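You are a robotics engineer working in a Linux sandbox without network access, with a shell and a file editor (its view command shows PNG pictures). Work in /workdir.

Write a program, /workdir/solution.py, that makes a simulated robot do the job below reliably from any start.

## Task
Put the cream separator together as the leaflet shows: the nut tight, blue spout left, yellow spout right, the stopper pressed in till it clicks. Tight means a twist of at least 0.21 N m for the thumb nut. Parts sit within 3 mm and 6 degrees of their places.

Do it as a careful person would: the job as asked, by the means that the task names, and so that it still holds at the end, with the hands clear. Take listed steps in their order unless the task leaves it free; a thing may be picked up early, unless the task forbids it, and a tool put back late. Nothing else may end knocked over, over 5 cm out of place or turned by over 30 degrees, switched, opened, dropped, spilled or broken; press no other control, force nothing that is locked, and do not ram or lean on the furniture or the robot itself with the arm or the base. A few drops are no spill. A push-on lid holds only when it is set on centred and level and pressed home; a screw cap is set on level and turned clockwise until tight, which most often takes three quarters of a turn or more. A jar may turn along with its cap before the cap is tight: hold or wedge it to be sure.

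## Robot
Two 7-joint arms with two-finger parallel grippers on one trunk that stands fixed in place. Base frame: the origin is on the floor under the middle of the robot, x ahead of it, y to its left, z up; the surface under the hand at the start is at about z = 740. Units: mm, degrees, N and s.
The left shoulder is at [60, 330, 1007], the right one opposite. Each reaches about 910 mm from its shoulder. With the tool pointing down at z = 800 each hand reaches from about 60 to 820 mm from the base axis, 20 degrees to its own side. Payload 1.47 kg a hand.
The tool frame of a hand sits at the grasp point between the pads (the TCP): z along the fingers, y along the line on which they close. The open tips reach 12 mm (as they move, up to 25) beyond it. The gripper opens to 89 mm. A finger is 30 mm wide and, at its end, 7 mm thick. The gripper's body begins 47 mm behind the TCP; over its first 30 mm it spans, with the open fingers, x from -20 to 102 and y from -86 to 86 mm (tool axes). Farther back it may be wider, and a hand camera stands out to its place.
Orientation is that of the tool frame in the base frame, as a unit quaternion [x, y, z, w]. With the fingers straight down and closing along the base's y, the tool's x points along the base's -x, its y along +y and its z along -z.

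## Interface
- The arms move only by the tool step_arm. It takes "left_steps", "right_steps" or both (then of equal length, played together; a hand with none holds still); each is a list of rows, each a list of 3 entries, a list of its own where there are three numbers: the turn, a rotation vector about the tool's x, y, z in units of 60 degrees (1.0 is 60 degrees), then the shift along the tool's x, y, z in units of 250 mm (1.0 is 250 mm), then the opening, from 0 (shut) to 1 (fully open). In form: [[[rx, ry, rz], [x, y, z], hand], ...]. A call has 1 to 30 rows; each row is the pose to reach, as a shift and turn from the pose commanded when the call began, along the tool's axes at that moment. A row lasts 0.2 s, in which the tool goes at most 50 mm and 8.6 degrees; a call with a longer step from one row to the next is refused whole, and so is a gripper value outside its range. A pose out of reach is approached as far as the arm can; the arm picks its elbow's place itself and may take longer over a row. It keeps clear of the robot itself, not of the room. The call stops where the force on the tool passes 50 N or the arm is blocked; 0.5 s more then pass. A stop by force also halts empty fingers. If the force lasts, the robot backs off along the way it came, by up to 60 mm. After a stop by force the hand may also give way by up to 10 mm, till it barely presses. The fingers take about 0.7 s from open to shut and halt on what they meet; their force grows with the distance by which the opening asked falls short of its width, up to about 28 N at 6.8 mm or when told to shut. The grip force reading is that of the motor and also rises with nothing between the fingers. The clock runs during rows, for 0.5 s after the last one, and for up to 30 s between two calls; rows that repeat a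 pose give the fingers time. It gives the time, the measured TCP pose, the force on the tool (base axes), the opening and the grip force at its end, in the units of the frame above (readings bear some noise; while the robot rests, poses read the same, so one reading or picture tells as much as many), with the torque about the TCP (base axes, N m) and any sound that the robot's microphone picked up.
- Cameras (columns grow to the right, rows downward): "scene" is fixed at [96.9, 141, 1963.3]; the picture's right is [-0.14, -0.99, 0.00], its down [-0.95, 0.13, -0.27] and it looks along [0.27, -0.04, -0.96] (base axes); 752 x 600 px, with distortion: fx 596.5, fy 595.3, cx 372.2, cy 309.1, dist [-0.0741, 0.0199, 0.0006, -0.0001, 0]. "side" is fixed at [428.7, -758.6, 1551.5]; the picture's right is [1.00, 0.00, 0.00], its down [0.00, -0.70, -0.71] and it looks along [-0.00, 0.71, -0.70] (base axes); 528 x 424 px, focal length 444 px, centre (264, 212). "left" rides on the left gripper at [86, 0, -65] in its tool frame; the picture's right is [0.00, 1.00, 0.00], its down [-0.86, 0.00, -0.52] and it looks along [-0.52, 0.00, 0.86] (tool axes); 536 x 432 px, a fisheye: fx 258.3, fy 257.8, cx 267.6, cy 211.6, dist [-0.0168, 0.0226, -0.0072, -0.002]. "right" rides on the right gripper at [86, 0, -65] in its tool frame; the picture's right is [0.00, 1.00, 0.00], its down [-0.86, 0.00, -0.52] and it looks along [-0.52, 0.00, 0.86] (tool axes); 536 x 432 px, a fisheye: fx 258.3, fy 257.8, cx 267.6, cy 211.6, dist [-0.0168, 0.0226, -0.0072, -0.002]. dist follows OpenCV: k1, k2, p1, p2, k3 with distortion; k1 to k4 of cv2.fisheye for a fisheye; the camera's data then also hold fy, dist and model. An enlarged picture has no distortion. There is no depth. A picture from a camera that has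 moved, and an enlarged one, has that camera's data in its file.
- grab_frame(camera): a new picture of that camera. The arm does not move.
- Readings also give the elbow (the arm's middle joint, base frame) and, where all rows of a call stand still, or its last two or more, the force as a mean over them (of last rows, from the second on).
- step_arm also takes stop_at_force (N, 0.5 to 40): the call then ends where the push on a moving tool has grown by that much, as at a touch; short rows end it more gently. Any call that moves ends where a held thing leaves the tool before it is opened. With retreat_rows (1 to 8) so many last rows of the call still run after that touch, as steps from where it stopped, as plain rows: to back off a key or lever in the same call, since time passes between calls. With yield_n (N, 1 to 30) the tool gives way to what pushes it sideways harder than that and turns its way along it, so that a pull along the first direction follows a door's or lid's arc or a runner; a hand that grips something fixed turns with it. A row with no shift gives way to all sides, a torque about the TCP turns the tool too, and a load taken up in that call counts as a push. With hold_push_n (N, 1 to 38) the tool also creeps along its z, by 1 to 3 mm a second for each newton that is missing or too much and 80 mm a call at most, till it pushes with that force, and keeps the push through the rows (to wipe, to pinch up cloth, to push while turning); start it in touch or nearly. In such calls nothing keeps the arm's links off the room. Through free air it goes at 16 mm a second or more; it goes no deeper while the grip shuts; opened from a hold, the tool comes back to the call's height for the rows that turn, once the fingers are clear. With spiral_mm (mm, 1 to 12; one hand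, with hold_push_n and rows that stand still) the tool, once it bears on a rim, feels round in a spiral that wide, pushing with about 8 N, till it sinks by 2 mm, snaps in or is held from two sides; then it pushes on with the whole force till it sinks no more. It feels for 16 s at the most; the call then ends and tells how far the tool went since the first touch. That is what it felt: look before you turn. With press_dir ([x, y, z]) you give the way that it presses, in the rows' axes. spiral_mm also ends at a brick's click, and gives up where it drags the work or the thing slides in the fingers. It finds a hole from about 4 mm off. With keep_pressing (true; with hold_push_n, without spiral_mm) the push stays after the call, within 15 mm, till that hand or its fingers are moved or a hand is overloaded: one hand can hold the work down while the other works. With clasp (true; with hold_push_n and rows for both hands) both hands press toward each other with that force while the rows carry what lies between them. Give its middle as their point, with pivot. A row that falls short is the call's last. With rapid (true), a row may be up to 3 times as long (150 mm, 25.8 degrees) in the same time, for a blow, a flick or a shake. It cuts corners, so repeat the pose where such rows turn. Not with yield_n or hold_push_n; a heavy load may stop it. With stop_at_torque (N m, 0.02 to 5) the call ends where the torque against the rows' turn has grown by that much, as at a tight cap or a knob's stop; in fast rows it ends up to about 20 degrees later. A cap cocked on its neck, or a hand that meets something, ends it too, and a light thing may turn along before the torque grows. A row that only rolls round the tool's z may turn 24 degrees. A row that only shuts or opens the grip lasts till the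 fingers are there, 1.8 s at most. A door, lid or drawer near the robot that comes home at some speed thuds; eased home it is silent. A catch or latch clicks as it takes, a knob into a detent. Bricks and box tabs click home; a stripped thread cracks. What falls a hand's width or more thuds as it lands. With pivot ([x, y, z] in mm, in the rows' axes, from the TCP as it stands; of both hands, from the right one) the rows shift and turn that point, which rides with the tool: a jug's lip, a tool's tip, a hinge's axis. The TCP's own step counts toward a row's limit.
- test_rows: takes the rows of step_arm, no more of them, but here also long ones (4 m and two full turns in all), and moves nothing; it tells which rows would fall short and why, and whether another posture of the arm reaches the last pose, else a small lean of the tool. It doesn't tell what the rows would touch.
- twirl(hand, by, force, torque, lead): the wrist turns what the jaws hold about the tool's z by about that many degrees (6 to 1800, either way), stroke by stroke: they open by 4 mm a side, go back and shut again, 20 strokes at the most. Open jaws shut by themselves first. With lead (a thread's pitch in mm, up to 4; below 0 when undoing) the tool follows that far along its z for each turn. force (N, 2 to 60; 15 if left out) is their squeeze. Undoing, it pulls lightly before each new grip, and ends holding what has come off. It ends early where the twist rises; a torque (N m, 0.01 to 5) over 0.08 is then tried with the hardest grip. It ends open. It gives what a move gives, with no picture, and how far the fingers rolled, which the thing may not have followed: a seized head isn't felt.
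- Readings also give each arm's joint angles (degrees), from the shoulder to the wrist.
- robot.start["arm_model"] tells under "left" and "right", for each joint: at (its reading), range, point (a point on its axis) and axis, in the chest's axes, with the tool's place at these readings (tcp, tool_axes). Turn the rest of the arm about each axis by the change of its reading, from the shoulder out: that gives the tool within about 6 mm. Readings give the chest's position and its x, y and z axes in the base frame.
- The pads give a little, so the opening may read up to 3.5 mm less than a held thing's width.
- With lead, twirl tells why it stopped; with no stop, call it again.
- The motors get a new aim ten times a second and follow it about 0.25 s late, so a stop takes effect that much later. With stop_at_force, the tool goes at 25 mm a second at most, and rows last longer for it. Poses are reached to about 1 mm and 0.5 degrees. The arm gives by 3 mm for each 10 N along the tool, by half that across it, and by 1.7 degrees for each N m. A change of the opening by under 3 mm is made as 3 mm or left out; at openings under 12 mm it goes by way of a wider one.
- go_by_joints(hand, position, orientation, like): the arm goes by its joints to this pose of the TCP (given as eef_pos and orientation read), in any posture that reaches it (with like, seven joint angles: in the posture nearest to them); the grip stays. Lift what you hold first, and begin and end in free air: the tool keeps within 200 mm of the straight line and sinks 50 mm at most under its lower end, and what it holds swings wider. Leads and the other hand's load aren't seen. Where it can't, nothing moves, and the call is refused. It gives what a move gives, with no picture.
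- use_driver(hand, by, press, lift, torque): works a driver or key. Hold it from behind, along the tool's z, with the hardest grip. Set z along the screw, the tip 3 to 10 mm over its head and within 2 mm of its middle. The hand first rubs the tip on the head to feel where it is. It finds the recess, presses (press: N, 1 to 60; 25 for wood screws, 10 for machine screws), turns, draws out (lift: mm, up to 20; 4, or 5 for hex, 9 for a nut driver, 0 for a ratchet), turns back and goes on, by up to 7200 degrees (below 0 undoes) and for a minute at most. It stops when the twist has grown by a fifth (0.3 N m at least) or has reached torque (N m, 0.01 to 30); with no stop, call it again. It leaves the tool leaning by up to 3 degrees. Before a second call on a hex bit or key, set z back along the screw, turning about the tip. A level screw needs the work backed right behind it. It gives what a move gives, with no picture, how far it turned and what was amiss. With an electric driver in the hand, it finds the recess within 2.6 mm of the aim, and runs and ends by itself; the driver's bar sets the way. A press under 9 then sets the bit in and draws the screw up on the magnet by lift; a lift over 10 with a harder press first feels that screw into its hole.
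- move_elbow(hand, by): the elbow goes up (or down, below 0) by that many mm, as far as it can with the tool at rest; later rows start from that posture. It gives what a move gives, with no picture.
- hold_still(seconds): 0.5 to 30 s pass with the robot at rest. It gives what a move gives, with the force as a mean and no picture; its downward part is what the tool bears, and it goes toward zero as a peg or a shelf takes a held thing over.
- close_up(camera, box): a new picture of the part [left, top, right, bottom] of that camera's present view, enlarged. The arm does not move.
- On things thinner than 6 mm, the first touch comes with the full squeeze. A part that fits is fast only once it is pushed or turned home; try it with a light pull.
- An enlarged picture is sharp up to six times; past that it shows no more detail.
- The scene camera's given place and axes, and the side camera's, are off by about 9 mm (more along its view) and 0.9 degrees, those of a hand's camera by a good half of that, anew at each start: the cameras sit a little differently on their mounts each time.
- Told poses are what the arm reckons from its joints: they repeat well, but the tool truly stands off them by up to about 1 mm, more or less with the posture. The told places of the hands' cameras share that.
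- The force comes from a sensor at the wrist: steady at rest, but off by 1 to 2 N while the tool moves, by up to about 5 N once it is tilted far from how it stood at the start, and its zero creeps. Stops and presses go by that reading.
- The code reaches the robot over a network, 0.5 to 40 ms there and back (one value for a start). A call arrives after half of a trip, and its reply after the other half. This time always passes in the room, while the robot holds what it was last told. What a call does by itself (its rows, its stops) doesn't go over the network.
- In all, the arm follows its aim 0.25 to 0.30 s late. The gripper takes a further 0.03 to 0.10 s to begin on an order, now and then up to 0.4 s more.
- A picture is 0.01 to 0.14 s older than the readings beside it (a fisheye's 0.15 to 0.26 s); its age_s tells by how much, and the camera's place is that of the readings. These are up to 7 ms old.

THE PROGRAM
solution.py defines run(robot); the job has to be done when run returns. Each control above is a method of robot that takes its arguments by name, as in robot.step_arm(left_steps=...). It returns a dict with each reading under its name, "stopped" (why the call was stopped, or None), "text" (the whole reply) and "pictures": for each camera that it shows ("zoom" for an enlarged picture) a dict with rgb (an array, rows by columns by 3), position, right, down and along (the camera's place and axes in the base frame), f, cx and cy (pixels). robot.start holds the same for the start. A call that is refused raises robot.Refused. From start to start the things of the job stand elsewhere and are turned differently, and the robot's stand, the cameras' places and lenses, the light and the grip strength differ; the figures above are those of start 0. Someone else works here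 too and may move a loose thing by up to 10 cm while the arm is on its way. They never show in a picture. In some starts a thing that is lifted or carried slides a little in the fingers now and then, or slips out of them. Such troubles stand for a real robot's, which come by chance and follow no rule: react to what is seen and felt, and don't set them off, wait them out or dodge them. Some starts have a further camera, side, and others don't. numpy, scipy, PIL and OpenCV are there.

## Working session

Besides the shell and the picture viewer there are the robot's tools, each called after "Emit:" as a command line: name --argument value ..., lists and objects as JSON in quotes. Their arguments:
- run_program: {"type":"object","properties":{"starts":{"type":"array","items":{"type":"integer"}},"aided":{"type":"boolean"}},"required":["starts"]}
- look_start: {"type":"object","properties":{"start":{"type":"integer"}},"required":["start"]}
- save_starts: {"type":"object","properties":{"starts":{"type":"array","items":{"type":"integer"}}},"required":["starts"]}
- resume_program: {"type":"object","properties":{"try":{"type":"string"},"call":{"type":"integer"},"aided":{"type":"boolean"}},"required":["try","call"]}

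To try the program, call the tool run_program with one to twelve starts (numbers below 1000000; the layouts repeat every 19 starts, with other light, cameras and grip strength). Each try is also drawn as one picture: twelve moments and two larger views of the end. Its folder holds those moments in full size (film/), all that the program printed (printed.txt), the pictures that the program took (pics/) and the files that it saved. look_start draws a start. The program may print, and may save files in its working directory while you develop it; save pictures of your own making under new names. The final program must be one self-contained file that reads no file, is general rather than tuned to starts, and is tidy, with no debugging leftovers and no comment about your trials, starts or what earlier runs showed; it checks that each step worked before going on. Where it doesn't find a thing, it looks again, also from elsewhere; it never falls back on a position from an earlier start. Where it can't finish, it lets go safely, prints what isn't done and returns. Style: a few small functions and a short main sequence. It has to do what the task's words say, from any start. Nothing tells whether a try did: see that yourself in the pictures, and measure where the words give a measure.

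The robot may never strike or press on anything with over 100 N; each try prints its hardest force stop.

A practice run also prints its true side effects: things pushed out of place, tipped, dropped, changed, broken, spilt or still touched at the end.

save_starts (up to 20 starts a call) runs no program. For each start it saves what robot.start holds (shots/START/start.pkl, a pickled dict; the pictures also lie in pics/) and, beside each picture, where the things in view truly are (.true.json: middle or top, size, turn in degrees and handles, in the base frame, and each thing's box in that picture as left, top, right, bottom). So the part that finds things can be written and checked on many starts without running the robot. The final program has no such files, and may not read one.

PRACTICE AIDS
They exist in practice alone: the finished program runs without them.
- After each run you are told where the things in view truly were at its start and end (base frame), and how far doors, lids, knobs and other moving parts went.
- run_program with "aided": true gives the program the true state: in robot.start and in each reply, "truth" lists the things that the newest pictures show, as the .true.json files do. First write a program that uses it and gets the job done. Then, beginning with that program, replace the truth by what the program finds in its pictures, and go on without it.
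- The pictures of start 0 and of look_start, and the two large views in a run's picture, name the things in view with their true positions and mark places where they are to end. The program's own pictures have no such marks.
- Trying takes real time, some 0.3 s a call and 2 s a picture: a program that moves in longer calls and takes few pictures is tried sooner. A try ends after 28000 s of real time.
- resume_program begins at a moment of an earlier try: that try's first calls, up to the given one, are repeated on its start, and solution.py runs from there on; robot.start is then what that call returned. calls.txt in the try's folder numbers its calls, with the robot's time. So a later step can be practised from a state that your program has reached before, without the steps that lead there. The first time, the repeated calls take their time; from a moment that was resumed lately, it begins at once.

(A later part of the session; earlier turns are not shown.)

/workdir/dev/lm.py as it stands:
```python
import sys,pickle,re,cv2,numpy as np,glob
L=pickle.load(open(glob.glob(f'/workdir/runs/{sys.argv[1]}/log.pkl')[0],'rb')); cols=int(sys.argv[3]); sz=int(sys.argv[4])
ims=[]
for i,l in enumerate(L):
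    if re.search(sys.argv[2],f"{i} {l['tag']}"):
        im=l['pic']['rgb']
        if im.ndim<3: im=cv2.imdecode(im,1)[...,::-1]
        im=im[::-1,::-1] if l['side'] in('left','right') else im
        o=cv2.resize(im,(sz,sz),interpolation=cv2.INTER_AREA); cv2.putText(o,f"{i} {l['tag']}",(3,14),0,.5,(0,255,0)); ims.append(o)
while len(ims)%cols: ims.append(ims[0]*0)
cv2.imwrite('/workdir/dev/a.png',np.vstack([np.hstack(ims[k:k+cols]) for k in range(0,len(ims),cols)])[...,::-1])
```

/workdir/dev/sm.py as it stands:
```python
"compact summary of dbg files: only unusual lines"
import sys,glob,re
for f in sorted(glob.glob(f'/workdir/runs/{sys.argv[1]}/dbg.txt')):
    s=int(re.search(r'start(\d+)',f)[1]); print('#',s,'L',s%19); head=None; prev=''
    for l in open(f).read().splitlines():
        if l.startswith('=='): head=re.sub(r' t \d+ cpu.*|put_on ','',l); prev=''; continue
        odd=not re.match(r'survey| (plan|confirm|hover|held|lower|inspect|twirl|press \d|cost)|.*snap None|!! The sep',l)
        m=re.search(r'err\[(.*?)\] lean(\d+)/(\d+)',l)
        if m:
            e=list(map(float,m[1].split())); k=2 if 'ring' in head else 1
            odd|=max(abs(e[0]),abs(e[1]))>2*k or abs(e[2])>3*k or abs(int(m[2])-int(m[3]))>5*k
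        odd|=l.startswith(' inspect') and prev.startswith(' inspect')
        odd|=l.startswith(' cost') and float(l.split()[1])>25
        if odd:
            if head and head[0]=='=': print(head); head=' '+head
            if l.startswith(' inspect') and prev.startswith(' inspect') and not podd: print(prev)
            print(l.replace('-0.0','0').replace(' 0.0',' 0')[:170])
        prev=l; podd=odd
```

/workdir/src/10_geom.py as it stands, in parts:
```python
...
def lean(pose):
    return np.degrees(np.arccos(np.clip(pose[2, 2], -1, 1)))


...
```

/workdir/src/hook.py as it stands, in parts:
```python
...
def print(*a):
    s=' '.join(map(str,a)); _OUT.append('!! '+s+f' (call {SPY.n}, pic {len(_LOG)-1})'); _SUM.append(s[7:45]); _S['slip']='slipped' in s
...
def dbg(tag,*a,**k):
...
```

Emit:
run_program --starts '[20,21,22,23,24,26,28,29,31,33,34,35]' --aided true

```text
start 20: the program ran to its end; ended at 823 s after 413 calls; force stops 0; side effects: sr hood on the floor; picture: runs/017_start20/film.png
truly, at the start (base frame, mm): bowl foot middle [374.0, 311.0, 755.0], turned 102.0 degrees; rubber ring middle [498.0, 230.0, 744.0], turned -177.0 degrees; steel cone middle [568.0, 379.0, 749.0], turned 108.0 degrees; steel cone middle [497.0, 397.0, 749.0], turned 5.0 degrees; steel cone middle [722.0, 92.0, 749.0], turned -154.0 degrees; brass cone middle [528.0, 502.0, 749.0], turned 13.0 degrees; bowl hood middle [517.0, 144.0, 768.0], turned 146.0 degrees; blue spout middle [406.0, -21.0, 765.0], turned 67.0 degrees; yellow spout middle [674.0, -180.0, 764.0], turned -35.0 degrees; float chamber middle [436.0, -478.0, 761.0], turned 148.0 degrees; milk float middle [727.0, 321.0, 751.0], turned -98.0 degrees; milk tank middle [622.0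, -450.0, 777.0], turned 83.0 degrees; thumb nut middle [654.0, 141.0, 747.0], turned 55.0 degrees; tank stopper middle [734.0, 254.0, 750.0], turned 160.0 degrees
truly, at the end (base frame, mm): bowl foot middle [530.0, 0.0, 809.0], turned 74.0 degrees; rubber ring middle [530.0, 0.0, 808.0], turned 81.0 degrees; steel cone middle [530.0, 0.0, 824.0], turned 66.0 degrees; steel cone middle [530.0, -1.0, 834.0], turned -42.0 degrees; steel cone middle [530.0, 0.0, 843.0], turned -168.0 degrees; brass cone middle [530.0, 0.0, 852.0], turned -32.0 degrees; bowl hood middle [-99.0, 250.0, 26.0], turned 108.0 degrees; blue spout middle [406.0, -21.0, 765.0], turned 67.0 degrees; yellow spout middle [674.0, -180.0, 764.0], turned -35.0 degrees; float chamber middle [436.0, -478.0, 761.0], turned 148.0 degrees; milk float middle [727.0, 321.0, 751.0], turned -98.0 degrees; milk tank middle [622.0, -450.0, 777.0], turned 83.0 degrees; thumb nut middle [654.0, 141.0, 747.0], turned 55.0 degrees; tank stopper middle [745.0, 250.0, 750.0], turned -32.0 degrees; tap block middle [682.0, 237.0, 751.0], turned -98.0 degrees
(rubber ring): the fingers shut to 0.0 | (steel cone): it slipped out of the fi | (bowl hood): it slipped out of the fin | (bowl hood): it is nowhere to be seen | (bowl hood): it is nowhere to be seen | (bowl hood): it is nowhere to be seen | (bowl hood): it is nowhere to be seen | e: put_on (bowl hood), put_on (thumb n | base [531 0] elbow 511 1164 real 1475

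start 21: the program ran to its end; ended at 983 s after 544 calls; force stops 0; side effects: none; picture: runs/017_start21/film.png
truly, at the start (base frame, mm): bowl foot middle [323.0, -156.0, 755.0], turned 61.0 degrees; rubber ring middle [363.0, -44.0, 744.0], turned -146.0 degrees; steel cone middle [353.0, 120.0, 749.0], turned -47.0 degrees; steel cone middle [379.0, 252.0, 749.0], turned 75.0 degrees; steel cone middle [469.0, 18.0, 749.0], turned -43.0 degrees; brass cone middle [510.0, 125.0, 749.0], turned -126.0 degrees; bowl hood middle [343.0, 350.0, 768.0], turned -161.0 degrees; blue spout middle [333.0, -322.0, 765.0], turned -91.0 degrees; yellow spout middle [675.0, -225.0, 764.0], turned -86.0 degrees; float chamber middle [385.0, -502.0, 761.0], turned -69.0 degrees; milk float middle [657.0, 48.0, 751.0], turned 136.0 degrees; milk tank middle [622.0, -566.0, 777.0], turned 163.0 degrees; thumb nut middle [541.0, 17.0, 747.0], turned -43.0 degrees; tank stopper middle [741.0, -15.0, 750.0], turned -83.0 degrees
truly, at the end (base frame, mm): bowl foot middle [480.0, -100.0, 809.0], turned 76.0 degrees; rubber ring middle [480.0, -101.0, 808.0], turned -112.0 degrees; steel cone middle [480.0, -100.0, 833.0], turned -74.0 degrees; steel cone middle [480.0, -100.0, 824.0], turned 46.0 degrees; steel cone middle [480.0, -100.0, 842.0], turned -104.0 degrees; brass cone middle [480.0, -100.0, 851.0], turned -138.0 degrees; bowl hood middle [479.0, -100.0, 840.0], turned 158.0 degrees; blue spout middle [481.0, -68.0, 816.0], turned 88.0 degrees; yellow spout middle [480.0, -131.0, 859.0], turned -91.0 degrees; float chamber middle [481.0, -101.0, 898.0], turned -25.0 degrees; milk float middle [481.0, -101.0, 900.0], turned 121.0 degrees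; milk tank middle [481.0, -100.0, 951.0], turned -151.0 degrees; thumb nut middle [480.0, -100.0, 875.0], turned -131.0 degrees; tank stopper middle [481.0, -100.0, 968.0], turned -142.0 degrees; tap block middle [620.0, 160.0, 751.0], turned -90.0 degrees
arator is put together. | base [480 -100] elbow 365 1072 real 1554

start 22: the program ran to its end; ended at 936 s after 523 calls; force stops 0; side effects: none; picture: runs/017_start22/film.png
truly, at the start (base frame, mm): bowl foot middle [330.0, 13.0, 755.0], turned 147.0 degrees; rubber ring middle [673.0, 299.0, 744.0], turned 38.0 degrees; steel cone middle [330.0, 127.0, 749.0], turned 48.0 degrees; steel cone middle [507.0, 384.0, 749.0], turned 8.0 degrees; steel cone middle [406.0, 232.0, 749.0], turned -29.0 degrees; brass cone middle [739.0, -29.0, 749.0], turned 173.0 degrees; bowl hood middle [413.0, 144.0, 768.0], turned 11.0 degrees; blue spout middle [348.0, -257.0, 765.0], turned -97.0 degrees; yellow spout middle [513.0, -235.0, 764.0], turned -109.0 degrees; float chamber middle [423.0, -493.0, 761.0], turned 130.0 degrees; milk float middle [411.0, 392.0, 751.0], turned 115.0 degrees; milk tank middle [718.0, -415.0, 777.0], turned -51.0 degrees; thumb nut middle [511.0, 178.0, 747.0], turned -174.0 degrees; tank stopper middle [603.0, 113.0, 750.0], turned 135.0 degrees; tap block middle [620.0, 210.0, 751.0], turned -90.0 degrees
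truly, at the end (base frame, mm): bowl foot middle [480.0, -50.0, 809.0], turned 133.0 degrees; rubber ring middle [480.0, -50.0, 808.0], turned 5.0 degrees; steel cone middle [480.0, -50.0, 824.0], turned 13.0 degrees; steel cone middle [480.0, -50.0, 842.0], turned -36.0 degrees; steel cone middle [480.0, -50.0, 833.0], turned -63.0 degrees; brass cone middle [480.0, -50.0, 851.0], turned 174.0 degrees; bowl hood middle [479.0, -50.0, 840.0], turned -3.0 degrees; blue spout middle [481.0, -18.0, 816.0], turned 89.0 degrees; yellow spout middle [480.0, -82.0, 859.0], turned -91.0 degrees; float chamber middle [480.0, -50.0, 898.0], turned -171.0 degrees; milk float middle [480.0, -50.0, 900.0], turned 55.0 degrees; milk tank middle [480.0, -50.0, 951.0], turned -50.0 degrees; thumb nut middle [480.0, -50.0, 875.0], turned 180.0 degrees; tank stopper middle [480.0, -50.0, 968.0], turned 45.0 degrees; tap block middle [620.0, 210.0, 751.0], turned -90.0 degrees
arator is put together. | base [480 -50] elbow 433 1134 real 1438

start 23: the program ran to its end; ended at 1075 s after 483 calls; force stops 0; side effects: sr skim is still touched; picture: runs/017_start23/film.png
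truly, at the start (base frame, mm): bowl foot middle [324.0, 217.0, 755.0], turned 19.0 degrees; rubber ring middle [409.0, 416.0, 744.0], turned 74.0 degrees; steel cone middle [570.0, 343.0, 749.0], turned 54.0 degrees; steel cone middle [545.0, 221.0, 749.0], turned -97.0 degrees; steel cone middle [451.0, 149.0, 749.0], turned 95.0 degrees; brass cone middle [320.0, -150.0, 749.0], turned 8.0 degrees; bowl hood middle [432.0, 64.0, 768.0], turned -153.0 degrees; blue spout middle [368.0, -297.0, 765.0], turned -93.0 degrees; yellow spout middle [526.0, -236.0, 764.0], turned 107.0 degrees; float chamber middle [443.0, -553.0, 761.0], turned -4.0 degrees; milk float middle [659.0, -3.0, 751.0], turned -158.0 degrees; milk tank middle [758.0, -425.0, 777.0], turned 15.0 degrees; thumb nut middle [540.0, 57.0, 747.0], turned 53.0 degrees; tank stopper middle [668.0, 101.0, 750.0], turned 70.0 degrees; tap block middle [620.0, 210.0, 751.0], turned -90.0 degrees
truly, at the end (base frame, mm): bowl foot middle [481.0, -50.0, 809.0], turned -14.0 degrees; rubber ring middle [481.0, -50.0, 808.0], turned -31.0 degrees; steel cone middle [481.0, -50.0, 842.0], turned 4.0 degrees; steel cone middle [480.0, -50.0, 833.0], turned -125.0 degrees; steel cone middle [480.0, -50.0, 824.0], turned 65.0 degrees; brass cone middle [481.0, -50.0, 851.0], turned 22.0 degrees; bowl hood middle [481.0, -50.0, 841.0], turned 148.0 degrees; blue spout middle [233.0, 61.0, 756.0], turned 47.0 degrees; yellow spout middle [526.0, -236.0, 764.0], turned 107.0 degrees; float chamber middle [443.0, -553.0, 761.0], turned -4.0 degrees; milk float middle [659.0, -3.0, 751.0], turned -158.0 degrees; milk tank middle [758.0, -425.0, 777.0], turned 15.0 degrees; thumb nut middle [480.0, -50.0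, 876.0], turned 100.0 degrees; tank stopper middle [668.0, 101.0, 750.0], turned 70.0 degrees; tap block middle [620.0, 210.0, 751.0], turned -90.0 degrees
(rubber ring): it is not seen in the f | (blue spout): it slipped out of the fi | (blue spout): it is nowhere to be seen | (blue spout): it is nowhere to be seen | (blue spout): it is nowhere to be seen | (blue spout): it is nowhere to be seen | e: put_on (blue spout), put_on (yellow | base [480 -49] elbow 433 1186 real 1745

start 24: the program ran to its end; ended at 1175 s after 647 calls; force stops 0; side effects: none; picture: runs/017_start24/film.png
truly, at the start (base frame, mm): bowl foot middle [331.0, 64.0, 755.0], turned -20.0 degrees; rubber ring middle [345.0, 197.0, 744.0], turned -39.0 degrees; steel cone middle [443.0, 89.0, 749.0], turned -79.0 degrees; steel cone middle [388.0, 363.0, 749.0], turned 17.0 degrees; steel cone middle [654.0, 311.0, 749.0], turned -110.0 degrees; brass cone middle [533.0, 109.0, 749.0], turned -3.0 degrees; bowl hood middle [456.0, 216.0, 768.0], turned -7.0 degrees; blue spout middle [371.0, -175.0, 765.0], turned 117.0 degrees; yellow spout middle [580.0, -251.0, 764.0], turned 12.0 degrees; float chamber middle [393.0, -392.0, 761.0], turned 8.0 degrees; milk float middle [546.0, 273.0, 751.0], turned -17.0 degrees; milk tank middle [597.0, -514.0, 777.0], turned 76.0 degrees; thumb nut middle [396.0, -17.0, 747.0], turned 86.0 degrees; tank stopper middle [617.0, 82.0, 750.0], turned -147.0 degrees; tap block middle [620.0, 210.0, 751.0], turned -90.0 degrees
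truly, at the end (base frame, mm): bowl foot middle [480.0, -50.0, 809.0], turned -47.0 degrees; rubber ring middle [480.0, -50.0, 808.0], turned -148.0 degrees; steel cone middle [480.0, -50.0, 824.0], turned -94.0 degrees; steel cone middle [480.0, -50.0, 833.0], turned -33.0 degrees; steel cone middle [480.0, -50.0, 842.0], turned 148.0 degrees; brass cone middle [480.0, -50.0, 851.0], turned -32.0 degrees; bowl hood middle [481.0, -50.0, 840.0], turned -51.0 degrees; blue spout middle [480.0, -18.0, 816.0], turned 89.0 degrees; yellow spout middle [481.0, -82.0, 859.0], turned -90.0 degrees; float chamber middle [481.0, -49.0, 898.0], turned 53.0 degrees; milk float middle [481.0, -50.0, 900.0], turned -62.0 degrees; milk tank middle [479.0, -49.0, 951.0], turned 137.0 degrees; thumb nut middle [480.0, -50.0, 875.0], turned -50.0 degrees; tank stopper middle [479.0, -49.0, 968.0], turned -1.0 degrees; tap block middle [620.0, 210.0, 751.0], turned -90.0 degrees
(steel cone): the fingers shut to 0.0  | (milk tank): it slipped out of the fin | (tank stopper): it slipped out of the  | (tank stopper): it slipped out of the  | arator is put together. | base [480 -49] elbow 627 964 real 1708

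start 26: the program ran to its end; ended at 934 s after 526 calls; force stops 0; side effects: none; picture: runs/017_start26/film.png
truly, at the start (base frame, mm): bowl foot middle [444.0, 229.0, 755.0], turned -153.0 degrees; rubber ring middle [330.0, -83.0, 744.0], turned -37.0 degrees; steel cone middle [749.0, -58.0, 749.0], turned 179.0 degrees; steel cone middle [353.0, 120.0, 749.0], turned -68.0 degrees; steel cone middle [348.0, 375.0, 749.0], turned -94.0 degrees; brass cone middle [335.0, 12.0, 749.0], turned 54.0 degrees; bowl hood middle [339.0, 271.0, 768.0], turned 94.0 degrees; blue spout middle [356.0, -263.0, 765.0], turned -83.0 degrees; yellow spout middle [664.0, -206.0, 764.0], turned -18.0 degrees; float chamber middle [409.0, -528.0, 761.0], turned -140.0 degrees; milk float middle [502.0, 409.0, 751.0], turned -179.0 degrees; milk tank middle [623.0, -503.0, 777.0], turned -44.0 degrees; thumb nut middle [587.0, 107.0, 747.0], turned -73.0 degrees; tank stopper middle [673.0, 130.0, 750.0], turned -180.0 degrees; tap block middle [620.0, 210.0, 751.0], turned -90.0 degrees
truly, at the end (base frame, mm): bowl foot middle [480.0, -50.0, 809.0], turned 179.0 degrees; rubber ring middle [480.0, -50.0, 808.0], turned 19.0 degrees; steel cone middle [480.0, -50.0, 842.0], turned -157.0 degrees; steel cone middle [480.0, -49.0, 833.0], turned -94.0 degrees; steel cone middle [480.0, -50.0, 824.0], turned -151.0 degrees; brass cone middle [480.0, -50.0, 851.0], turned 52.0 degrees; bowl hood middle [480.0, -50.0, 840.0], turned 75.0 degrees; blue spout middle [481.0, -18.0, 816.0], turned 89.0 degrees; yellow spout middle [480.0, -82.0, 859.0], turned -89.0 degrees; float chamber middle [480.0, -50.0, 898.0], turned -81.0 degrees; milk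 float middle [480.0, -51.0, 900.0], turned 121.0 degrees; milk tank middle [479.0, -49.0, 951.0], turned 15.0 degrees; thumb nut middle [480.0, -50.0, 875.0], turned -93.0 degrees; tank stopper middle [479.0, -49.0, 968.0], turned -138.0 degrees; tap block middle [620.0, 210.0, 751.0], turned -90.0 degrees
arator is put together. | base [480 -49] elbow 392 1138 real 1429

start 28: the program ran to its end; ended at 980 s after 547 calls; force stops 0; side effects: none; picture: runs/017_start28/film.png
truly, at the start (base frame, mm): bowl foot middle [542.0, 165.0, 755.0], turned -29.0 degrees; rubber ring middle [405.0, 365.0, 744.0], turned -76.0 degrees; steel cone middle [750.0, 59.0, 749.0], turned 164.0 degrees; steel cone middle [430.0, 534.0, 749.0], turned -68.0 degrees; steel cone middle [446.0, 264.0, 749.0], turned 166.0 degrees; brass cone middle [644.0, 201.0, 749.0], turned -175.0 degrees; bowl hood middle [497.0, 376.0, 768.0], turned 170.0 degrees; blue spout middle [425.0, -49.0, 765.0], turned 95.0 degrees; yellow spout middle [655.0, -121.0, 764.0], turned -174.0 degrees; float chamber middle [412.0, -458.0, 761.0], turned 72.0 degrees; milk float middle [465.0, 453.0, 751.0], turned 150.0 degrees; milk tank middle [592.0, -428.0, 777.0], turned -70.0 degrees; thumb nut middle [631.0, 380.0, 747.0], turned -156.0 degrees; tank stopper middle [706.0, 232.0, 750.0], turned 71.0 degrees
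truly, at the end (base frame, mm): bowl foot middle [530.0, 50.0, 809.0], turned -146.0 degrees; rubber ring middle [530.0, 50.0, 808.0], turned 162.0 degrees; steel cone middle [530.0, 50.0, 842.0], turned 132.0 degrees; steel cone middle [530.0, 50.0, 824.0], turned -136.0 degrees; steel cone middle [530.0, 50.0, 833.0], turned 150.0 degrees; brass cone middle [530.0, 50.0, 851.0], turned 102.0 degrees; bowl hood middle [530.0, 50.0, 840.0], turned 117.0 degrees; blue spout middle [531.0, 83.0, 816.0], turned 90.0 degrees; yellow spout middle [532.0, 18.0, 859.0], turned -86.0 degrees; float chamber middle [530.0, 50.0, 898.0], turned 132.0 degrees; milk float middle [530.0, 50.0, 900.0], turned 104.0 degrees; milk tank middle [531.0, 51.0, 951.0], turned -25.0 degrees; thumb nut middle [530.0, 50.0, 876.0], turned -77.0 degrees; tank stopper middle [531.0, 51.0, 968.0], turned 50.0 degrees; tap block middle [670.0, 310.0, 751.0], turned -90.0 degrees
(steel cone): it slipped out of the fi | (thumb nut): the fingers shut to 0.0 m | arator is put together. | base [530 50] elbow 425 987 real 1523

start 29: the program ran to its end; ended at 1006 s after 547 calls; force stops 0; side effects: none; picture: runs/017_start29/film.png
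truly, at the start (base frame, mm): bowl foot middle [636.0, 164.0, 755.0], turned -59.0 degrees; rubber ring middle [368.0, 26.0, 744.0], turned -95.0 degrees; steel cone middle [372.0, 361.0, 749.0], turned 148.0 degrees; steel cone middle [427.0, 138.0, 749.0], turned 104.0 degrees; steel cone middle [429.0, 264.0, 749.0], turned -133.0 degrees; brass cone middle [546.0, 375.0, 749.0], turned -106.0 degrees; bowl hood middle [376.0, 461.0, 768.0], turned 78.0 degrees; blue spout middle [359.0, -220.0, 765.0], turned -86.0 degrees; yellow spout middle [607.0, -132.0, 764.0], turned 6.0 degrees; float chamber middle [371.0, -476.0, 761.0], turned 117.0 degrees; milk float middle [503.0, 140.0, 751.0], turned -35.0 degrees; milk tank middle [558.0, -437.0, 777.0], turned -66.0 degrees; thumb nut middle [504.0, 301.0, 747.0], turned 127.0 degrees; tank stopper middle [599.0, 78.0, 757.0], turned 134.0 degrees
truly, at the end (base frame, mm): bowl foot middle [480.0, 0.0, 809.0], turned -31.0 degrees; rubber ring middle [480.0, 1.0, 808.0], turned -95.0 degrees; steel cone middle [480.0, 0.0, 842.0], turned 103.0 degrees; steel cone middle [480.0, 0.0, 824.0], turned 89.0 degrees; steel cone middle [480.0, 0.0, 833.0], turned -162.0 degrees; brass cone middle [480.0, 0.0, 851.0], turned -154.0 degrees; bowl hood middle [480.0, 0.0, 840.0], turned 74.0 degrees; blue spout middle [479.0, 32.0, 816.0], turned 90.0 degrees; yellow spout middle [480.0, -32.0, 859.0], turned -89.0 degrees; float chamber middle [479.0, 0.0, 898.0], turned 176.0 degrees; milk float middle [480.0, 1.0, 900.0], turned -125.0 degrees; milk tank middle [480.0, 0.0, 951.0], turned -22.0 degrees; thumb nut middle [480.0, 0.0, 876.0], turned 167.0 degrees; tank stopper middle [480.0, 0.0, 968.0], turned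 113.0 degrees; tap block middle [620.0, 260.0, 751.0], turned -90.0 degrees
arator is put together. | base [480 -0] elbow 628 1010 real 1548

start 31: the program ran to its end; ended at 593 s after 407 calls; force stops 0; side effects: none; picture: runs/017_start31/film.png
truly, at the start (base frame, mm): bowl foot middle [287.0, 63.0, 755.0], turned -28.0 degrees; rubber ring middle [365.0, 403.0, 744.0], turned 91.0 degrees; steel cone middle [376.0, 271.0, 749.0], turned -148.0 degrees; steel cone middle [311.0, -34.0, 749.0], turned 160.0 degrees; steel cone middle [538.0, 305.0, 749.0], turned 168.0 degrees; brass cone middle [530.0, 85.0, 749.0], turned 103.0 degrees; bowl hood middle [269.0, 428.0, 768.0], turned -42.0 degrees; blue spout middle [303.0, -250.0, 765.0], turned -85.0 degrees; yellow spout middle [483.0, -294.0, 764.0], turned 173.0 degrees; float chamber middle [337.0, -453.0, 761.0], turned -159.0 degrees; milk float middle [299.0, 193.0, 751.0], turned 8.0 degrees; milk tank middle [691.0, -375.0, 777.0], turned 137.0 degrees; thumb nut middle [458.0, 121.0, 747.0], turned 37.0 degrees; tank stopper middle [653.0, 205.0, 750.0], turned -122.0 degrees; tap block middle [570.0, 210.0, 751.0], turned -90.0 degrees
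truly, at the end (base frame, mm): bowl foot middle [430.0, -50.0, 809.0], turned -57.0 degrees; rubber ring middle [430.0, -50.0, 808.0], turned -59.0 degrees; steel cone middle [430.0, -50.0, 824.0], turned -178.0 degrees; steel cone middle [430.0, -50.0, 842.0], turned 142.0 degrees; steel cone middle [430.0, -50.0, 833.0], turned 121.0 degrees; brass cone middle [430.0, -50.0, 851.0], turned 88.0 degrees; bowl hood middle [269.0, 428.0, 768.0], turned -42.0 degrees; blue spout middle [303.0, -250.0, 765.0], turned -85.0 degrees; yellow spout middle [483.0, -294.0, 764.0], turned 173.0 degrees; float chamber middle [337.0, -453.0, 761.0], turned -159.0 degrees; milk float middle [299.0, 193.0, 751.0], turned 8.0 degrees; milk tank middle [691.0, -375.0, 777.0], turned 137.0 degrees; thumb nut middle [458.0, 121.0, 747.0], turned 37.0 degrees; tank stopper middle [653.0, 205.0, 750.0], turned -122.0 degrees; tap block middle [570.0, 210.0, 751.0], turned -90.0 degrees
(steel cone): it slipped out of the fi | (steel cone): it slipped out of the fi | (steel cone): it slipped out of the fi | (steel cone): it slipped out of the fi | (steel cone): it slipped out of the fi | (bowl hood): the left arm fell short o | (bowl hood): the left arm fell short o | (bowl hood): the left arm fell short o | (bowl hood): the left arm fell short o | (bowl hood): the left arm fell short o | e: put_on (bowl hood), put_on (thumb n | base [430 -51] elbow 433 995 real 1022

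start 33: the program ran to its end; ended at 1120 s after 612 calls; force stops 0; side effects: none; picture: runs/017_start33/film.png
truly, at the start (base frame, mm): bowl foot middle [300.0, 231.0, 755.0], turned -26.0 degrees; rubber ring middle [411.0, 256.0, 744.0], turned -22.0 degrees; steel cone middle [323.0, 116.0, 749.0], turned 128.0 degrees; steel cone middle [563.0, 411.0, 749.0], turned -32.0 degrees; steel cone middle [397.0, 373.0, 749.0], turned -119.0 degrees; brass cone middle [507.0, 170.0, 749.0], turned 124.0 degrees; bowl hood middle [302.0, 454.0, 768.0], turned 68.0 degrees; blue spout middle [311.0, -39.0, 765.0], turned 77.0 degrees; yellow spout middle [576.0, -87.0, 764.0], turned 33.0 degrees; float chamber middle [302.0, -222.0, 761.0], turned 18.0 degrees; milk float middle [475.0, 518.0, 751.0], turned -31.0 degrees; milk tank middle [486.0, -353.0, 777.0], turned 120.0 degrees; thumb nut middle [507.0, 289.0, 747.0], turned -112.0 degrees; tank stopper middle [627.0, 296.0, 750.0], turned -22.0 degrees; tap block middle [570.0, 310.0, 751.0], turned -90.0 degrees
truly, at the end (base frame, mm): bowl foot middle [429.0, 50.0, 809.0], turned -40.0 degrees; rubber ring middle [430.0, 50.0, 808.0], turned -117.0 degrees; steel cone middle [430.0, 50.0, 833.0], turned 110.0 degrees; steel cone middle [430.0, 50.0, 842.0], turned -72.0 degrees; steel cone middle [430.0, 50.0, 824.0], turned -154.0 degrees; brass cone middle [430.0, 50.0, 851.0], turned -10.0 degrees; bowl hood middle [430.0, 50.0, 840.0], turned 25.0 degrees; blue spout middle [429.0, 81.0, 816.0], turned 93.0 degrees; yellow spout middle [431.0, 18.0, 859.0], turned -89.0 degrees; float chamber middle [430.0, 49.0, 898.0], turned 48.0 degrees; milk float middle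 [432.0, 49.0, 900.0], turned -91.0 degrees; milk tank middle [430.0, 50.0, 951.0], turned 179.0 degrees; thumb nut middle [430.0, 50.0, 876.0], turned -125.0 degrees; tank stopper middle [430.0, 50.0, 968.0], turned -128.0 degrees; tap block middle [570.0, 310.0, 751.0], turned -90.0 degrees
(steel cone): the fingers shut to 0.0  | (thumb nut): it does not sit in its pl | (thumb nut): it is no longer where it  | arator is put together. | base [431 51] elbow 557 1097 real 1623

start 34: the program ran to its end; ended at 1038 s after 581 calls; force stops 0; side effects: none; picture: runs/017_start34/film.png
truly, at the start (base frame, mm): bowl foot middle [280.0, 7.0, 755.0], turned -129.0 degrees; rubber ring middle [325.0, -158.0, 744.0], turned -58.0 degrees; steel cone middle [385.0, 35.0, 749.0], turned 66.0 degrees; steel cone middle [378.0, 368.0, 749.0], turned 9.0 degrees; steel cone middle [289.0, 193.0, 749.0], turned 55.0 degrees; brass cone middle [634.0, -75.0, 749.0], turned -85.0 degrees; bowl hood middle [371.0, 182.0, 768.0], turned 96.0 degrees; blue spout middle [306.0, -317.0, 765.0], turned -93.0 degrees; yellow spout middle [574.0, -226.0, 764.0], turned -169.0 degrees; float chamber middle [397.0, -556.0, 761.0], turned -73.0 degrees; milk float middle [496.0, 329.0, 751.0], turned -39.0 degrees; milk tank middle [666.0, -500.0, 777.0], turned -91.0 degrees; thumb nut middle [439.0, 197.0, 747.0], turned 110.0 degrees; tank stopper middle [584.0, 31.0, 750.0], turned 43.0 degrees; tap block middle [570.0, 160.0, 751.0], turned -90.0 degrees
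truly, at the end (base frame, mm): bowl foot middle [431.0, -100.0, 809.0], turned -160.0 degrees; rubber ring middle [430.0, -100.0, 808.0], turned -48.0 degrees; steel cone middle [430.0, -100.0, 833.0], turned 51.0 degrees; steel cone middle [430.0, -100.0, 842.0], turned -37.0 degrees; steel cone middle [430.0, -100.0, 824.0], turned 24.0 degrees; brass cone middle [430.0, -100.0, 851.0], turned -88.0 degrees; bowl hood middle [430.0, -100.0, 840.0], turned 77.0 degrees; blue spout middle [430.0, -67.0, 816.0], turned 89.0 degrees; yellow spout middle [430.0, -132.0, 859.0], turned -91.0 degrees; float chamber middle [430.0, -100.0, 898.0], turned 2.0 degrees; milk float middle [430.0, -100.0, 900.0], turned -85.0 degrees; milk tank middle [430.0, -99.0, 951.0], turned -60.0 degrees; thumb nut middle [430.0, -100.0, 876.0], turned 136.0 degrees; tank stopper middle [430.0, -99.0, 968.0], turned 42.0 degrees; tap block middle [570.0, 160.0, 751.0], turned -90.0 degrees
(yellow spout): it does not sit in its | arator is put together. | base [430 -99] elbow 553 1128 real 1574

start 35: the program ran to its end; ended at 987 s after 543 calls; force stops 0; side effects: none; picture: runs/017_start35/film.png
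truly, at the start (base frame, mm): bowl foot middle [278.0, 387.0, 755.0], turned 127.0 degrees; rubber ring middle [296.0, 222.0, 744.0], turned -92.0 degrees; steel cone middle [628.0, 159.0, 749.0], turned -104.0 degrees; steel cone middle [588.0, 430.0, 749.0], turned 56.0 degrees; steel cone middle [383.0, 339.0, 749.0], turned 15.0 degrees; brass cone middle [477.0, 297.0, 749.0], turned 52.0 degrees; bowl hood middle [412.0, 186.0, 768.0], turned -25.0 degrees; blue spout middle [344.0, -179.0, 765.0], turned -177.0 degrees; yellow spout middle [592.0, -143.0, 764.0], turned 75.0 degrees; float chamber middle [316.0, -376.0, 761.0], turned -55.0 degrees; milk float middle [339.0, 505.0, 751.0], turned 126.0 degrees; milk tank middle [510.0, -399.0, 777.0], turned 137.0 degrees; thumb nut middle [539.0, 156.0, 747.0], turned -172.0 degrees; tank stopper middle [642.0, 295.0, 750.0], turned -43.0 degrees
truly, at the end (base frame, mm): bowl foot middle [430.0, 50.0, 809.0], turned 52.0 degrees; rubber ring middle [430.0, 50.0, 808.0], turned -108.0 degrees; steel cone middle [431.0, 50.0, 833.0], turned -88.0 degrees; steel cone middle [430.0, 50.0, 842.0], turned 10.0 degrees; steel cone middle [430.0, 50.0, 824.0], turned -14.0 degrees; brass cone middle [431.0, 50.0, 851.0], turned 10.0 degrees; bowl hood middle [431.0, 50.0, 840.0], turned -127.0 degrees; blue spout middle [429.0, 82.0, 816.0], turned 90.0 degrees; yellow spout middle [430.0, 18.0, 859.0], turned -90.0 degrees; float chamber middle [430.0, 50.0, 898.0], turned -87.0 degrees; milk float middle [431.0, 50.0, 900.0], turned 67.0 degrees; milk tank middle [429.0, 50.0, 951.0], turned -163.0 degrees; thumb nut middle [430.0, 50.0, 876.0], turned 164.0 degrees; tank stopper middle [429.0, 50.0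, 968.0], turned -122.0 degrees; tap block middle [570.0, 310.0, 751.0], turned -90.0 degrees
arator is put together. | base [430 50] elbow 463 1096 real 1556
```

```bash
cd /workdir && cp solution.py dev/good017.py && sed -i 's/; the commanded pose is now.*//; s/stopped in row/row/; s/the held thing left the tool/SLIP/' runs/017*/dbg.txt; python dev/sm.py '017*' | grep -v 'slipped out\|Not done' | cut -c1-135 | awk '{k=$0; gsub(/[0-9.]+/,"",k)} /^#/{delete s} s[k]++<3'
```

```text
# 20 L 1
== rubber ring call 93
!! put_on (rubber ring): the fingers shut to 0 mm and not to 4.5 mm (call 109, pic 24)
== steel cone call 143
  call 160: None row 5 (left hand): SLIP
  lies [569.0, 380.0, 749.0] t0 [497.0, 397.0, 749.0] t0 [722.0, 92.0, 749.0] t0
== bowl hood call 273
  call 290: thud row 9 (left hand): SLIP
  call 293: thud, thud None
  lies [-99.0, 250.0, 27.0] t125
!! put_on (bowl hood): it is nowhere to be seen (call 326, pic 74)
!! put_on (bowl hood): it is nowhere to be seen (call 354, pic 82)
!! put_on (bowl hood): it is nowhere to be seen (call 382, pic 90)
# 21 L 2
== free_stopper milk tank call 426
 cost 69.40231716176041
# 22 L 3
# 23 L 4
== rubber ring call 94
 held p25 ev3 d[-2.9 3.1 10.1 -5.6 -8.5 -0.2] err[36.5 33.7 -13.0] lean9/4 w4.4
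!! put_on (rubber ring): it is not seen in the fingers (call 117, pic 25)
== brass cone call 237
 inspect p56 ev22 d[0.9 -0.7 2.5 -0.5 -0.4 0.0] err[1.0 -0.1 1.6] lean1/0
 inspect p57 ev17 d[0.2 0 0.5 0 0 0] err[0.5 0.5 -0.5] lean0/0
== bowl hood call 270
 confirm p60 ev38 d[0.1 0.1 0 0 0 0] err[0.6 2.1 0] lean0/0
== blue spout call 341
  call 359: None row 3 (right hand): SLIP
  lies [236.0, 45.0, 757.0] t24
!! put_on (blue spout): it is nowhere to be seen (call 396, pic 85)
!! put_on (blue spout): it is nowhere to be seen (call 424, pic 93)
!! put_on (blue spout): it is nowhere to be seen (call 452, pic 101)
# 24 L 5
== steel cone call 178
!! put_on (steel cone): the fingers shut to 0 mm and not to 21 mm (call 194, pic 43)
== milk tank call 450
  call 468: thud row 11 (right hand): SLIP
  lies [617.0, -566.0, 777.0] t0
== tank stopper call 497
  call 517: thud, thud row 4 (left hand): SLIP
  lies [358.0, -143.0, 750.0] t88
  call 571: thud, thud row 8 (right hand): SLIP
  lies [403.0, 591.0, 750.0] t88
# 26 L 7
== bowl foot call 66
 inspect p20 ev36 d[-0.4 0.9 -0.1 0 0 0] err[0.3 2.2 -0.1] lean0/0
== free_stopper milk tank call 431
 confirm p95 ev22 d[-2.3 -0.1 0 0 0 2.8] err[-1.9 2.2 0] lean88/88
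== tank stopper call 468
 confirm p104 ev22 d[-2.5 -0.3 0 0 0 3.1] err[-2.2 2.0 0] lean88/88
 hover p105 ev26 d[1.7 0.2 0 0 0 -0.5] err[-0.8 2.2 0] lean88/88
# 28 L 9
== steel cone call 120
  call 137: None row 7 (left hand): SLIP
  lies [750.0, 59.0, 749.0] t0 [432.0, 536.0, 749.0] t0 [446.0, 264.0, 749.0] t0
== thumb nut call 276
!! put_on (thumb nut): the fingers shut to 0 mm and not to 30 mm (call 292, pic 64)
== yellow spout call 363
 confirm p81 ev29 d[0 0.4 0 0 0 0] err[-0.8 2.4 0] lean0/0
 held p83 ev38 d[-2.2 0.3 0.4 -2.5 -0.4 0] err[-3.5 0.5 -0.1] lean3/3 w8.5
 inspect p84 ev42 d[-0.5 -0.1 -0.5 0.0 0.0 6.0] err[0.1 0.6 -0.5] lean0/0
 inspect p85 ev45 d[-0.8 -0.5 -1.2 -0.2 0.1 4.0] err[-1.3 0.2 -1.1] lean0/0
# 29 L 10
== steel cone call 180
 inspect p45 ev25 d[-0.3 0.4 -0.4 2.1 2.2 0.0] err[-0.0 -0.3 -0.2] lean3/3
 inspect p46 ev20 d[0.2 0.1 0 1.7 2.1 0] err[0.5 -0.5 0.2] lean3/3
== milk float call 395
  call 422 short: time_s: 809.4 left_eef_pos: [487.3, -3.5, 983.9] left_orientation: [0.917, -0.374, -0.131, 051] left_ft_force: [-0.2,
== free_stopper milk tank call 426
 cost 105.41294849401736
# 31 L 12
== steel cone call 153
  call 170: None row 4 (left hand): SLIP
  lies [430.0, -50.0, 824.0] t1 [311.0, -34.0, 749.0] t0 [534.0, 305.0, 749.0] t0
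== steel cone call 201
  call 219: None row 4 (right hand): SLIP
  lies [430.0, -50.0, 824.0] t1 [321.0, -36.0, 749.0] t0 [430.0, -50.0, 833.0] t0
  call 239: None row 5 (right hand): SLIP
  lies [430.0, -50.0, 824.0] t1 [316.0, -42.0, 749.0] t0 [430.0, -50.0, 833.0] t0
  call 259: None row 5 (right hand): SLIP
  lies [430.0, -50.0, 824.0] t1 [315.0, -43.0, 749.0] t0 [430.0, -50.0, 833.0] t0
  call 279: thud row 9 (right hand): SLIP
== bowl hood call 336
  call 343 short: time_s: 519.3 left_eef_pos: [193.6, 392.6, 960.9] left_orientation: [0.962, 0.234, 0.137, 035] left_ft_force: [0.6, -
  call 344 short: time_s: 520.0 left_eef_pos: [191.8, 391.8, 960.9] left_orientation: [0.962, 0.234, 0.135, 034] left_ft_force: [0.8, -
  call 345 short: time_s: 520.8 left_eef_pos: [191.8, 391.8, 961.0] left_orientation: [0.962, 0.234, 0.135, 034] left_ft_force: [0.8, -
!! put_on (bowl hood): the left arm fell short of a pose (call 348, pic 73)
!! put_on (bowl hood): the left arm fell short of a pose (call 362, pic 75)
  call 371 short: time_s: 551.6 left_eef_pos: [193.0, 392.2, 959.5] left_orientation: [0.962, 0.233, 0.138, 034] left_ft_force: [0.6, 0
!! put_on (bowl hood): the left arm fell short of a pose (call 376, pic 77)
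# 33 L 14
== steel cone call 126
!! put_on (steel cone): the fingers shut to 0 mm and not to 21 mm (call 142, pic 31)
 held p36 ev21 d[-1.5 -2.3 1.8 -0.3 -0.9 0] err[-0.2 2.6 -2.0] lean1/0 w20.8
  call 168: None row 3 (left hand): it sank and bears again, or is held from two sides
 spiral [-0.7 1.4 -0.3]
 inspect p37 ev21 d[-0.6 0.6 0 1.0 0.8 0] err[0.3 2.2 0.3] lean1/2
== brass cone call 230
 inspect p55 ev23 d[-0.7 0.6 -0.4 0 0 0] err[0.2 2.4 -1.4] lean0/1
== bowl hood call 257
 held p60 ev35 d[-1.8 -1.0 2.3 -0.2 -0.3 0] err[-0.2 2.3 -1.7] lean1/0 w58.0
  call 281: None row 3 (left hand): it sank and bears again, or is held from two sides
 spiral [-0.5 1.9 -0.9]
== thumb nut call 287
 held p66 ev17 d[-2.8 -1.0 2.9 3.2 -1.2 0] err[-0.8 2.4 -2.7] lean4/4 w30.1
 held p67 ev18 d[0.1 -0.2 0.3 0 0 0] err[-0.1 3.1 -2.8] lean0/1 w30.1
  call 314: thud None
 inspect p68 ev5 d[1.5 2.6 -12.7 4.1 -11.7 0] err[-64.2 180.9 125.1] lean12/0
 inspect p69 ev4 d[0.4 2.2 -8.9 13.9 10.4 -0.4] err[-62.5 179.2 128.7] lean17/0
 inspect p70 ev3 d[1.0 -0.6 -11.5 -3.9 -8.5 0] err[-64.3 178.7 126.4] lean9/0
!! put_on (thumb nut): it does not sit in its place (call 323, pic 70)
 inspect p71 ev5 d[8.8 -1.6 0.1 -10.3 -1.7 0.4] err[-55.6 178.5 137.9] lean10/0
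 inspect p72 ev4 d[3.0 2.1 -10.4 3.8 -12.6 0] err[-62.8 180.4 127.5] lean13/0
 inspect p73 ev3 d[1.8 -1.0 -11.2 -7.6 -12.2 -0.7] err[-63.9 178.8 126.5] lean14/0
!! put_on (thumb nut): it is no longer where it was (call 349, pic 77)
== blue spout call 391
 inspect p91 ev48 d[-0.1 -0.6 -0.1 -2.2 -0.4 2.0] err[0.3 2.3 -1.5] lean2/2
== float chamber call 452
 hover p102 ev17 d[2.6 2.7 0 0 0 0] err[3.2 2.5 0.8] lean0/0
 held p103 ev39 d[-0.8 -2.1 2.6 2.5 -0.3 0] err[0.3 2.6 -1.3] lean3/3 w8.4
== milk float call 481
 held p109 ev15 d[-3.1 -0.2 2.6 -0.2 3.4 0] err[-0.8 2.9 -2.9] lean3/0 w13.6
 held p110 ev16 d[0 -0.3 0.2 0 0 0] err[-1.3 2.2 -2.6] lean0/4 w13.6
 inspect p111 ev17 d[-0.4 0.5 -3.9 -0.1 0.9 0] err[-1.4 3.3 -4.0] lean1/0
== tank stopper call 548
 hover p124 ev25 d[-1.1 0 0 0 0 0.4] err[-2.3 0.3 0] lean88/88
 held p125 ev19 d[-2.6 -0.7 -5.1 -0.5 -17.6 0] err[2.2 7.5 1.3] lean62/45 w6.8
# 34 L 15
== yellow spout call 337
 confirm p81 ev43 d[0.1 -0.2 0 0 0 0] err[-1.6 2.1 0] lean0/0
 held p83 ev45 d[-1.4 0.5 1.3 -3.7 -0.1 0] err[-3.1 0.3 -0.9] lean4/4 w9.1
 held p84 ev47 d[0.1 0.1 0 0 0 0] err[-2.4 0.4 -0.4] lean0/0 w9.1
 inspect p85 ev54 d[-0.6 0.1 -0.5 0.0 0.0 6.0] err[0.8 0.2 -0.5] lean0/0
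 inspect p86 ev48 d[-0.7 0 -0.5 0 0 5.0] err[0.1 0 -0.5] lean0/0
 inspect p87 ev49 d[-0.6 0 -0.5 0 0 5.0] err[0.2 0 -0.5] lean0/0
!! put_on (yellow spout): it does not sit in its place (call 395, pic 87)
 inspect p89 ev44 d[-0.9 0.3 -0.4 0 0 5.0] err[-0.1 0.3 -0.4] lean0/0
== tank stopper call 525
 held p121 ev6 d[1.4 0.3 -1.0 -0.4 3.0 0] err[-0.9 2.2 0] lean48/45 w6.8
# 35 L 16
```

```bash
cd /workdir && python - <<'E'
import glob,re
for f in sorted(glob.glob('runs/01[67]*/dbg.txt')):
    out=[]
    for l in open(f):
        if l.startswith('=='): h=' '.join(l.split()[2:4])
        m=re.match(r' held p\d+ ev(\d+) d\[(.*?)\] err\[(.*?)\] lean(\S+)',l)
        if m:
            d=list(map(float,m[2].split()))
            if (abs(d[2])>(6.5 if 'ring' in h else 3) or abs(d[4])>6 or abs(d[3])>(10 if 'ring' in h else 6)): out.append(f'{h} ev{m[1]} {[round(x) for x in d]} {m[4]}')
    if out: print(f[5:16],*out,sep=' | ')
E
grep -A22 'steel cone call 201' runs/017_start31/dbg.txt | grep 'plan\|held'; grep -A8 'rubber ring call' runs/017_start23/dbg.txt | cut -c1-110; grep -h ' plan' runs/017_start{20,23}/dbg.txt | sed -n '9p;$p'; python dev/lm.py 017_start23 '^(24|25|75) ' 3 400
```

```text
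016_start20 | blue spout ev46 [0, 1, 0, -6, 0, 0] 7/7
016_start27 | blue spout ev47 [1, -1, -1, 6, 0, 0] 6/6 | tank stopper ev5 [-8, -2, 10, -4, 7, 0] 52/45 | tank stopper ev15 [11, -1, 8, 2, -2, 0] 3/7
016_start29 | blue spout ev41 [0, -1, 0, 6, 0, 0] 6/6
017_start23 | rubber ring ev3 [-3, 3, 10, -6, -8, 0] 9/4
017_start28 | milk tank ev48 [0, -1, 3, 0, 0, 0] 0/0
017_start29 | blue spout ev42 [0, -1, -1, 6, 0, 0] 6/6
017_start31 | rubber ring ev25 [0, -2, 7, 9, -3, 0] 8/6
017_start33 | tank stopper ev19 [-3, -1, -5, 0, -18, 0] 62/45 | tank stopper ev19 [-6, 2, -5, 1, 19, 0] 18/17
017_start35 | blue spout ev51 [0, 1, -1, -6, 1, 0] 6/6
 plan right tw-5 tilt0 [311 -33 776] tw-7 tilt0 [430 -51 870]
 plan right tw101 tilt0 [320 -35 776] tw-7 tilt0 [430 -51 870]
 plan right tw-3 tilt0 [316 -42 776] tw-7 tilt0 [430 -51 870]
 plan right tw-3 tilt0 [315 -43 776] tw-7 tilt0 [430 -51 870]
== put_on rubber ring call 94 t 172 cpu 78
 confirm p23 ev35 d[0.2 0.4 0.0 0.0 0.0 0.0] err[0.4 0.8 0.0] lean0/0
 plan left tw85 tilt35 [434 408 771] tw-0 tilt35 [460 -67 835]
 hover p24 ev29 d[-0.5 -0.4 0.0 0.0 0.0 0.0] err[-0.2 0.4 0.0] lean0/0
 held p25 ev3 d[-2.9 3.1 10.1 -5.6 -8.5 -0.2] err[36.5 33.7 -13.0] lean9/4 w4.4
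!! put_on (rubber ring): it is not seen in the fingers (call 117, pic 25)
 confirm p28 ev35 d[0.2 0.0 0.0 0.0 0.0 0.0] err[0.2 1.0 0.0] lean0/0
 plan left tw70 tilt35 [484 389 771] tw-0 tilt35 [460 -67 835]
 hover p29 ev28 d[-0.3 -0.5 0.0 0.0 0.0 0.0] err[-0.1 0.5 0.0] lean0/0
 plan left tw-23 tilt0 [518 144 775] tw5 tilt0 [531 0 848]
 plan right tw-64 tilt0 [408 -230 799] tw103 tilt0 [445 -85 849]
```

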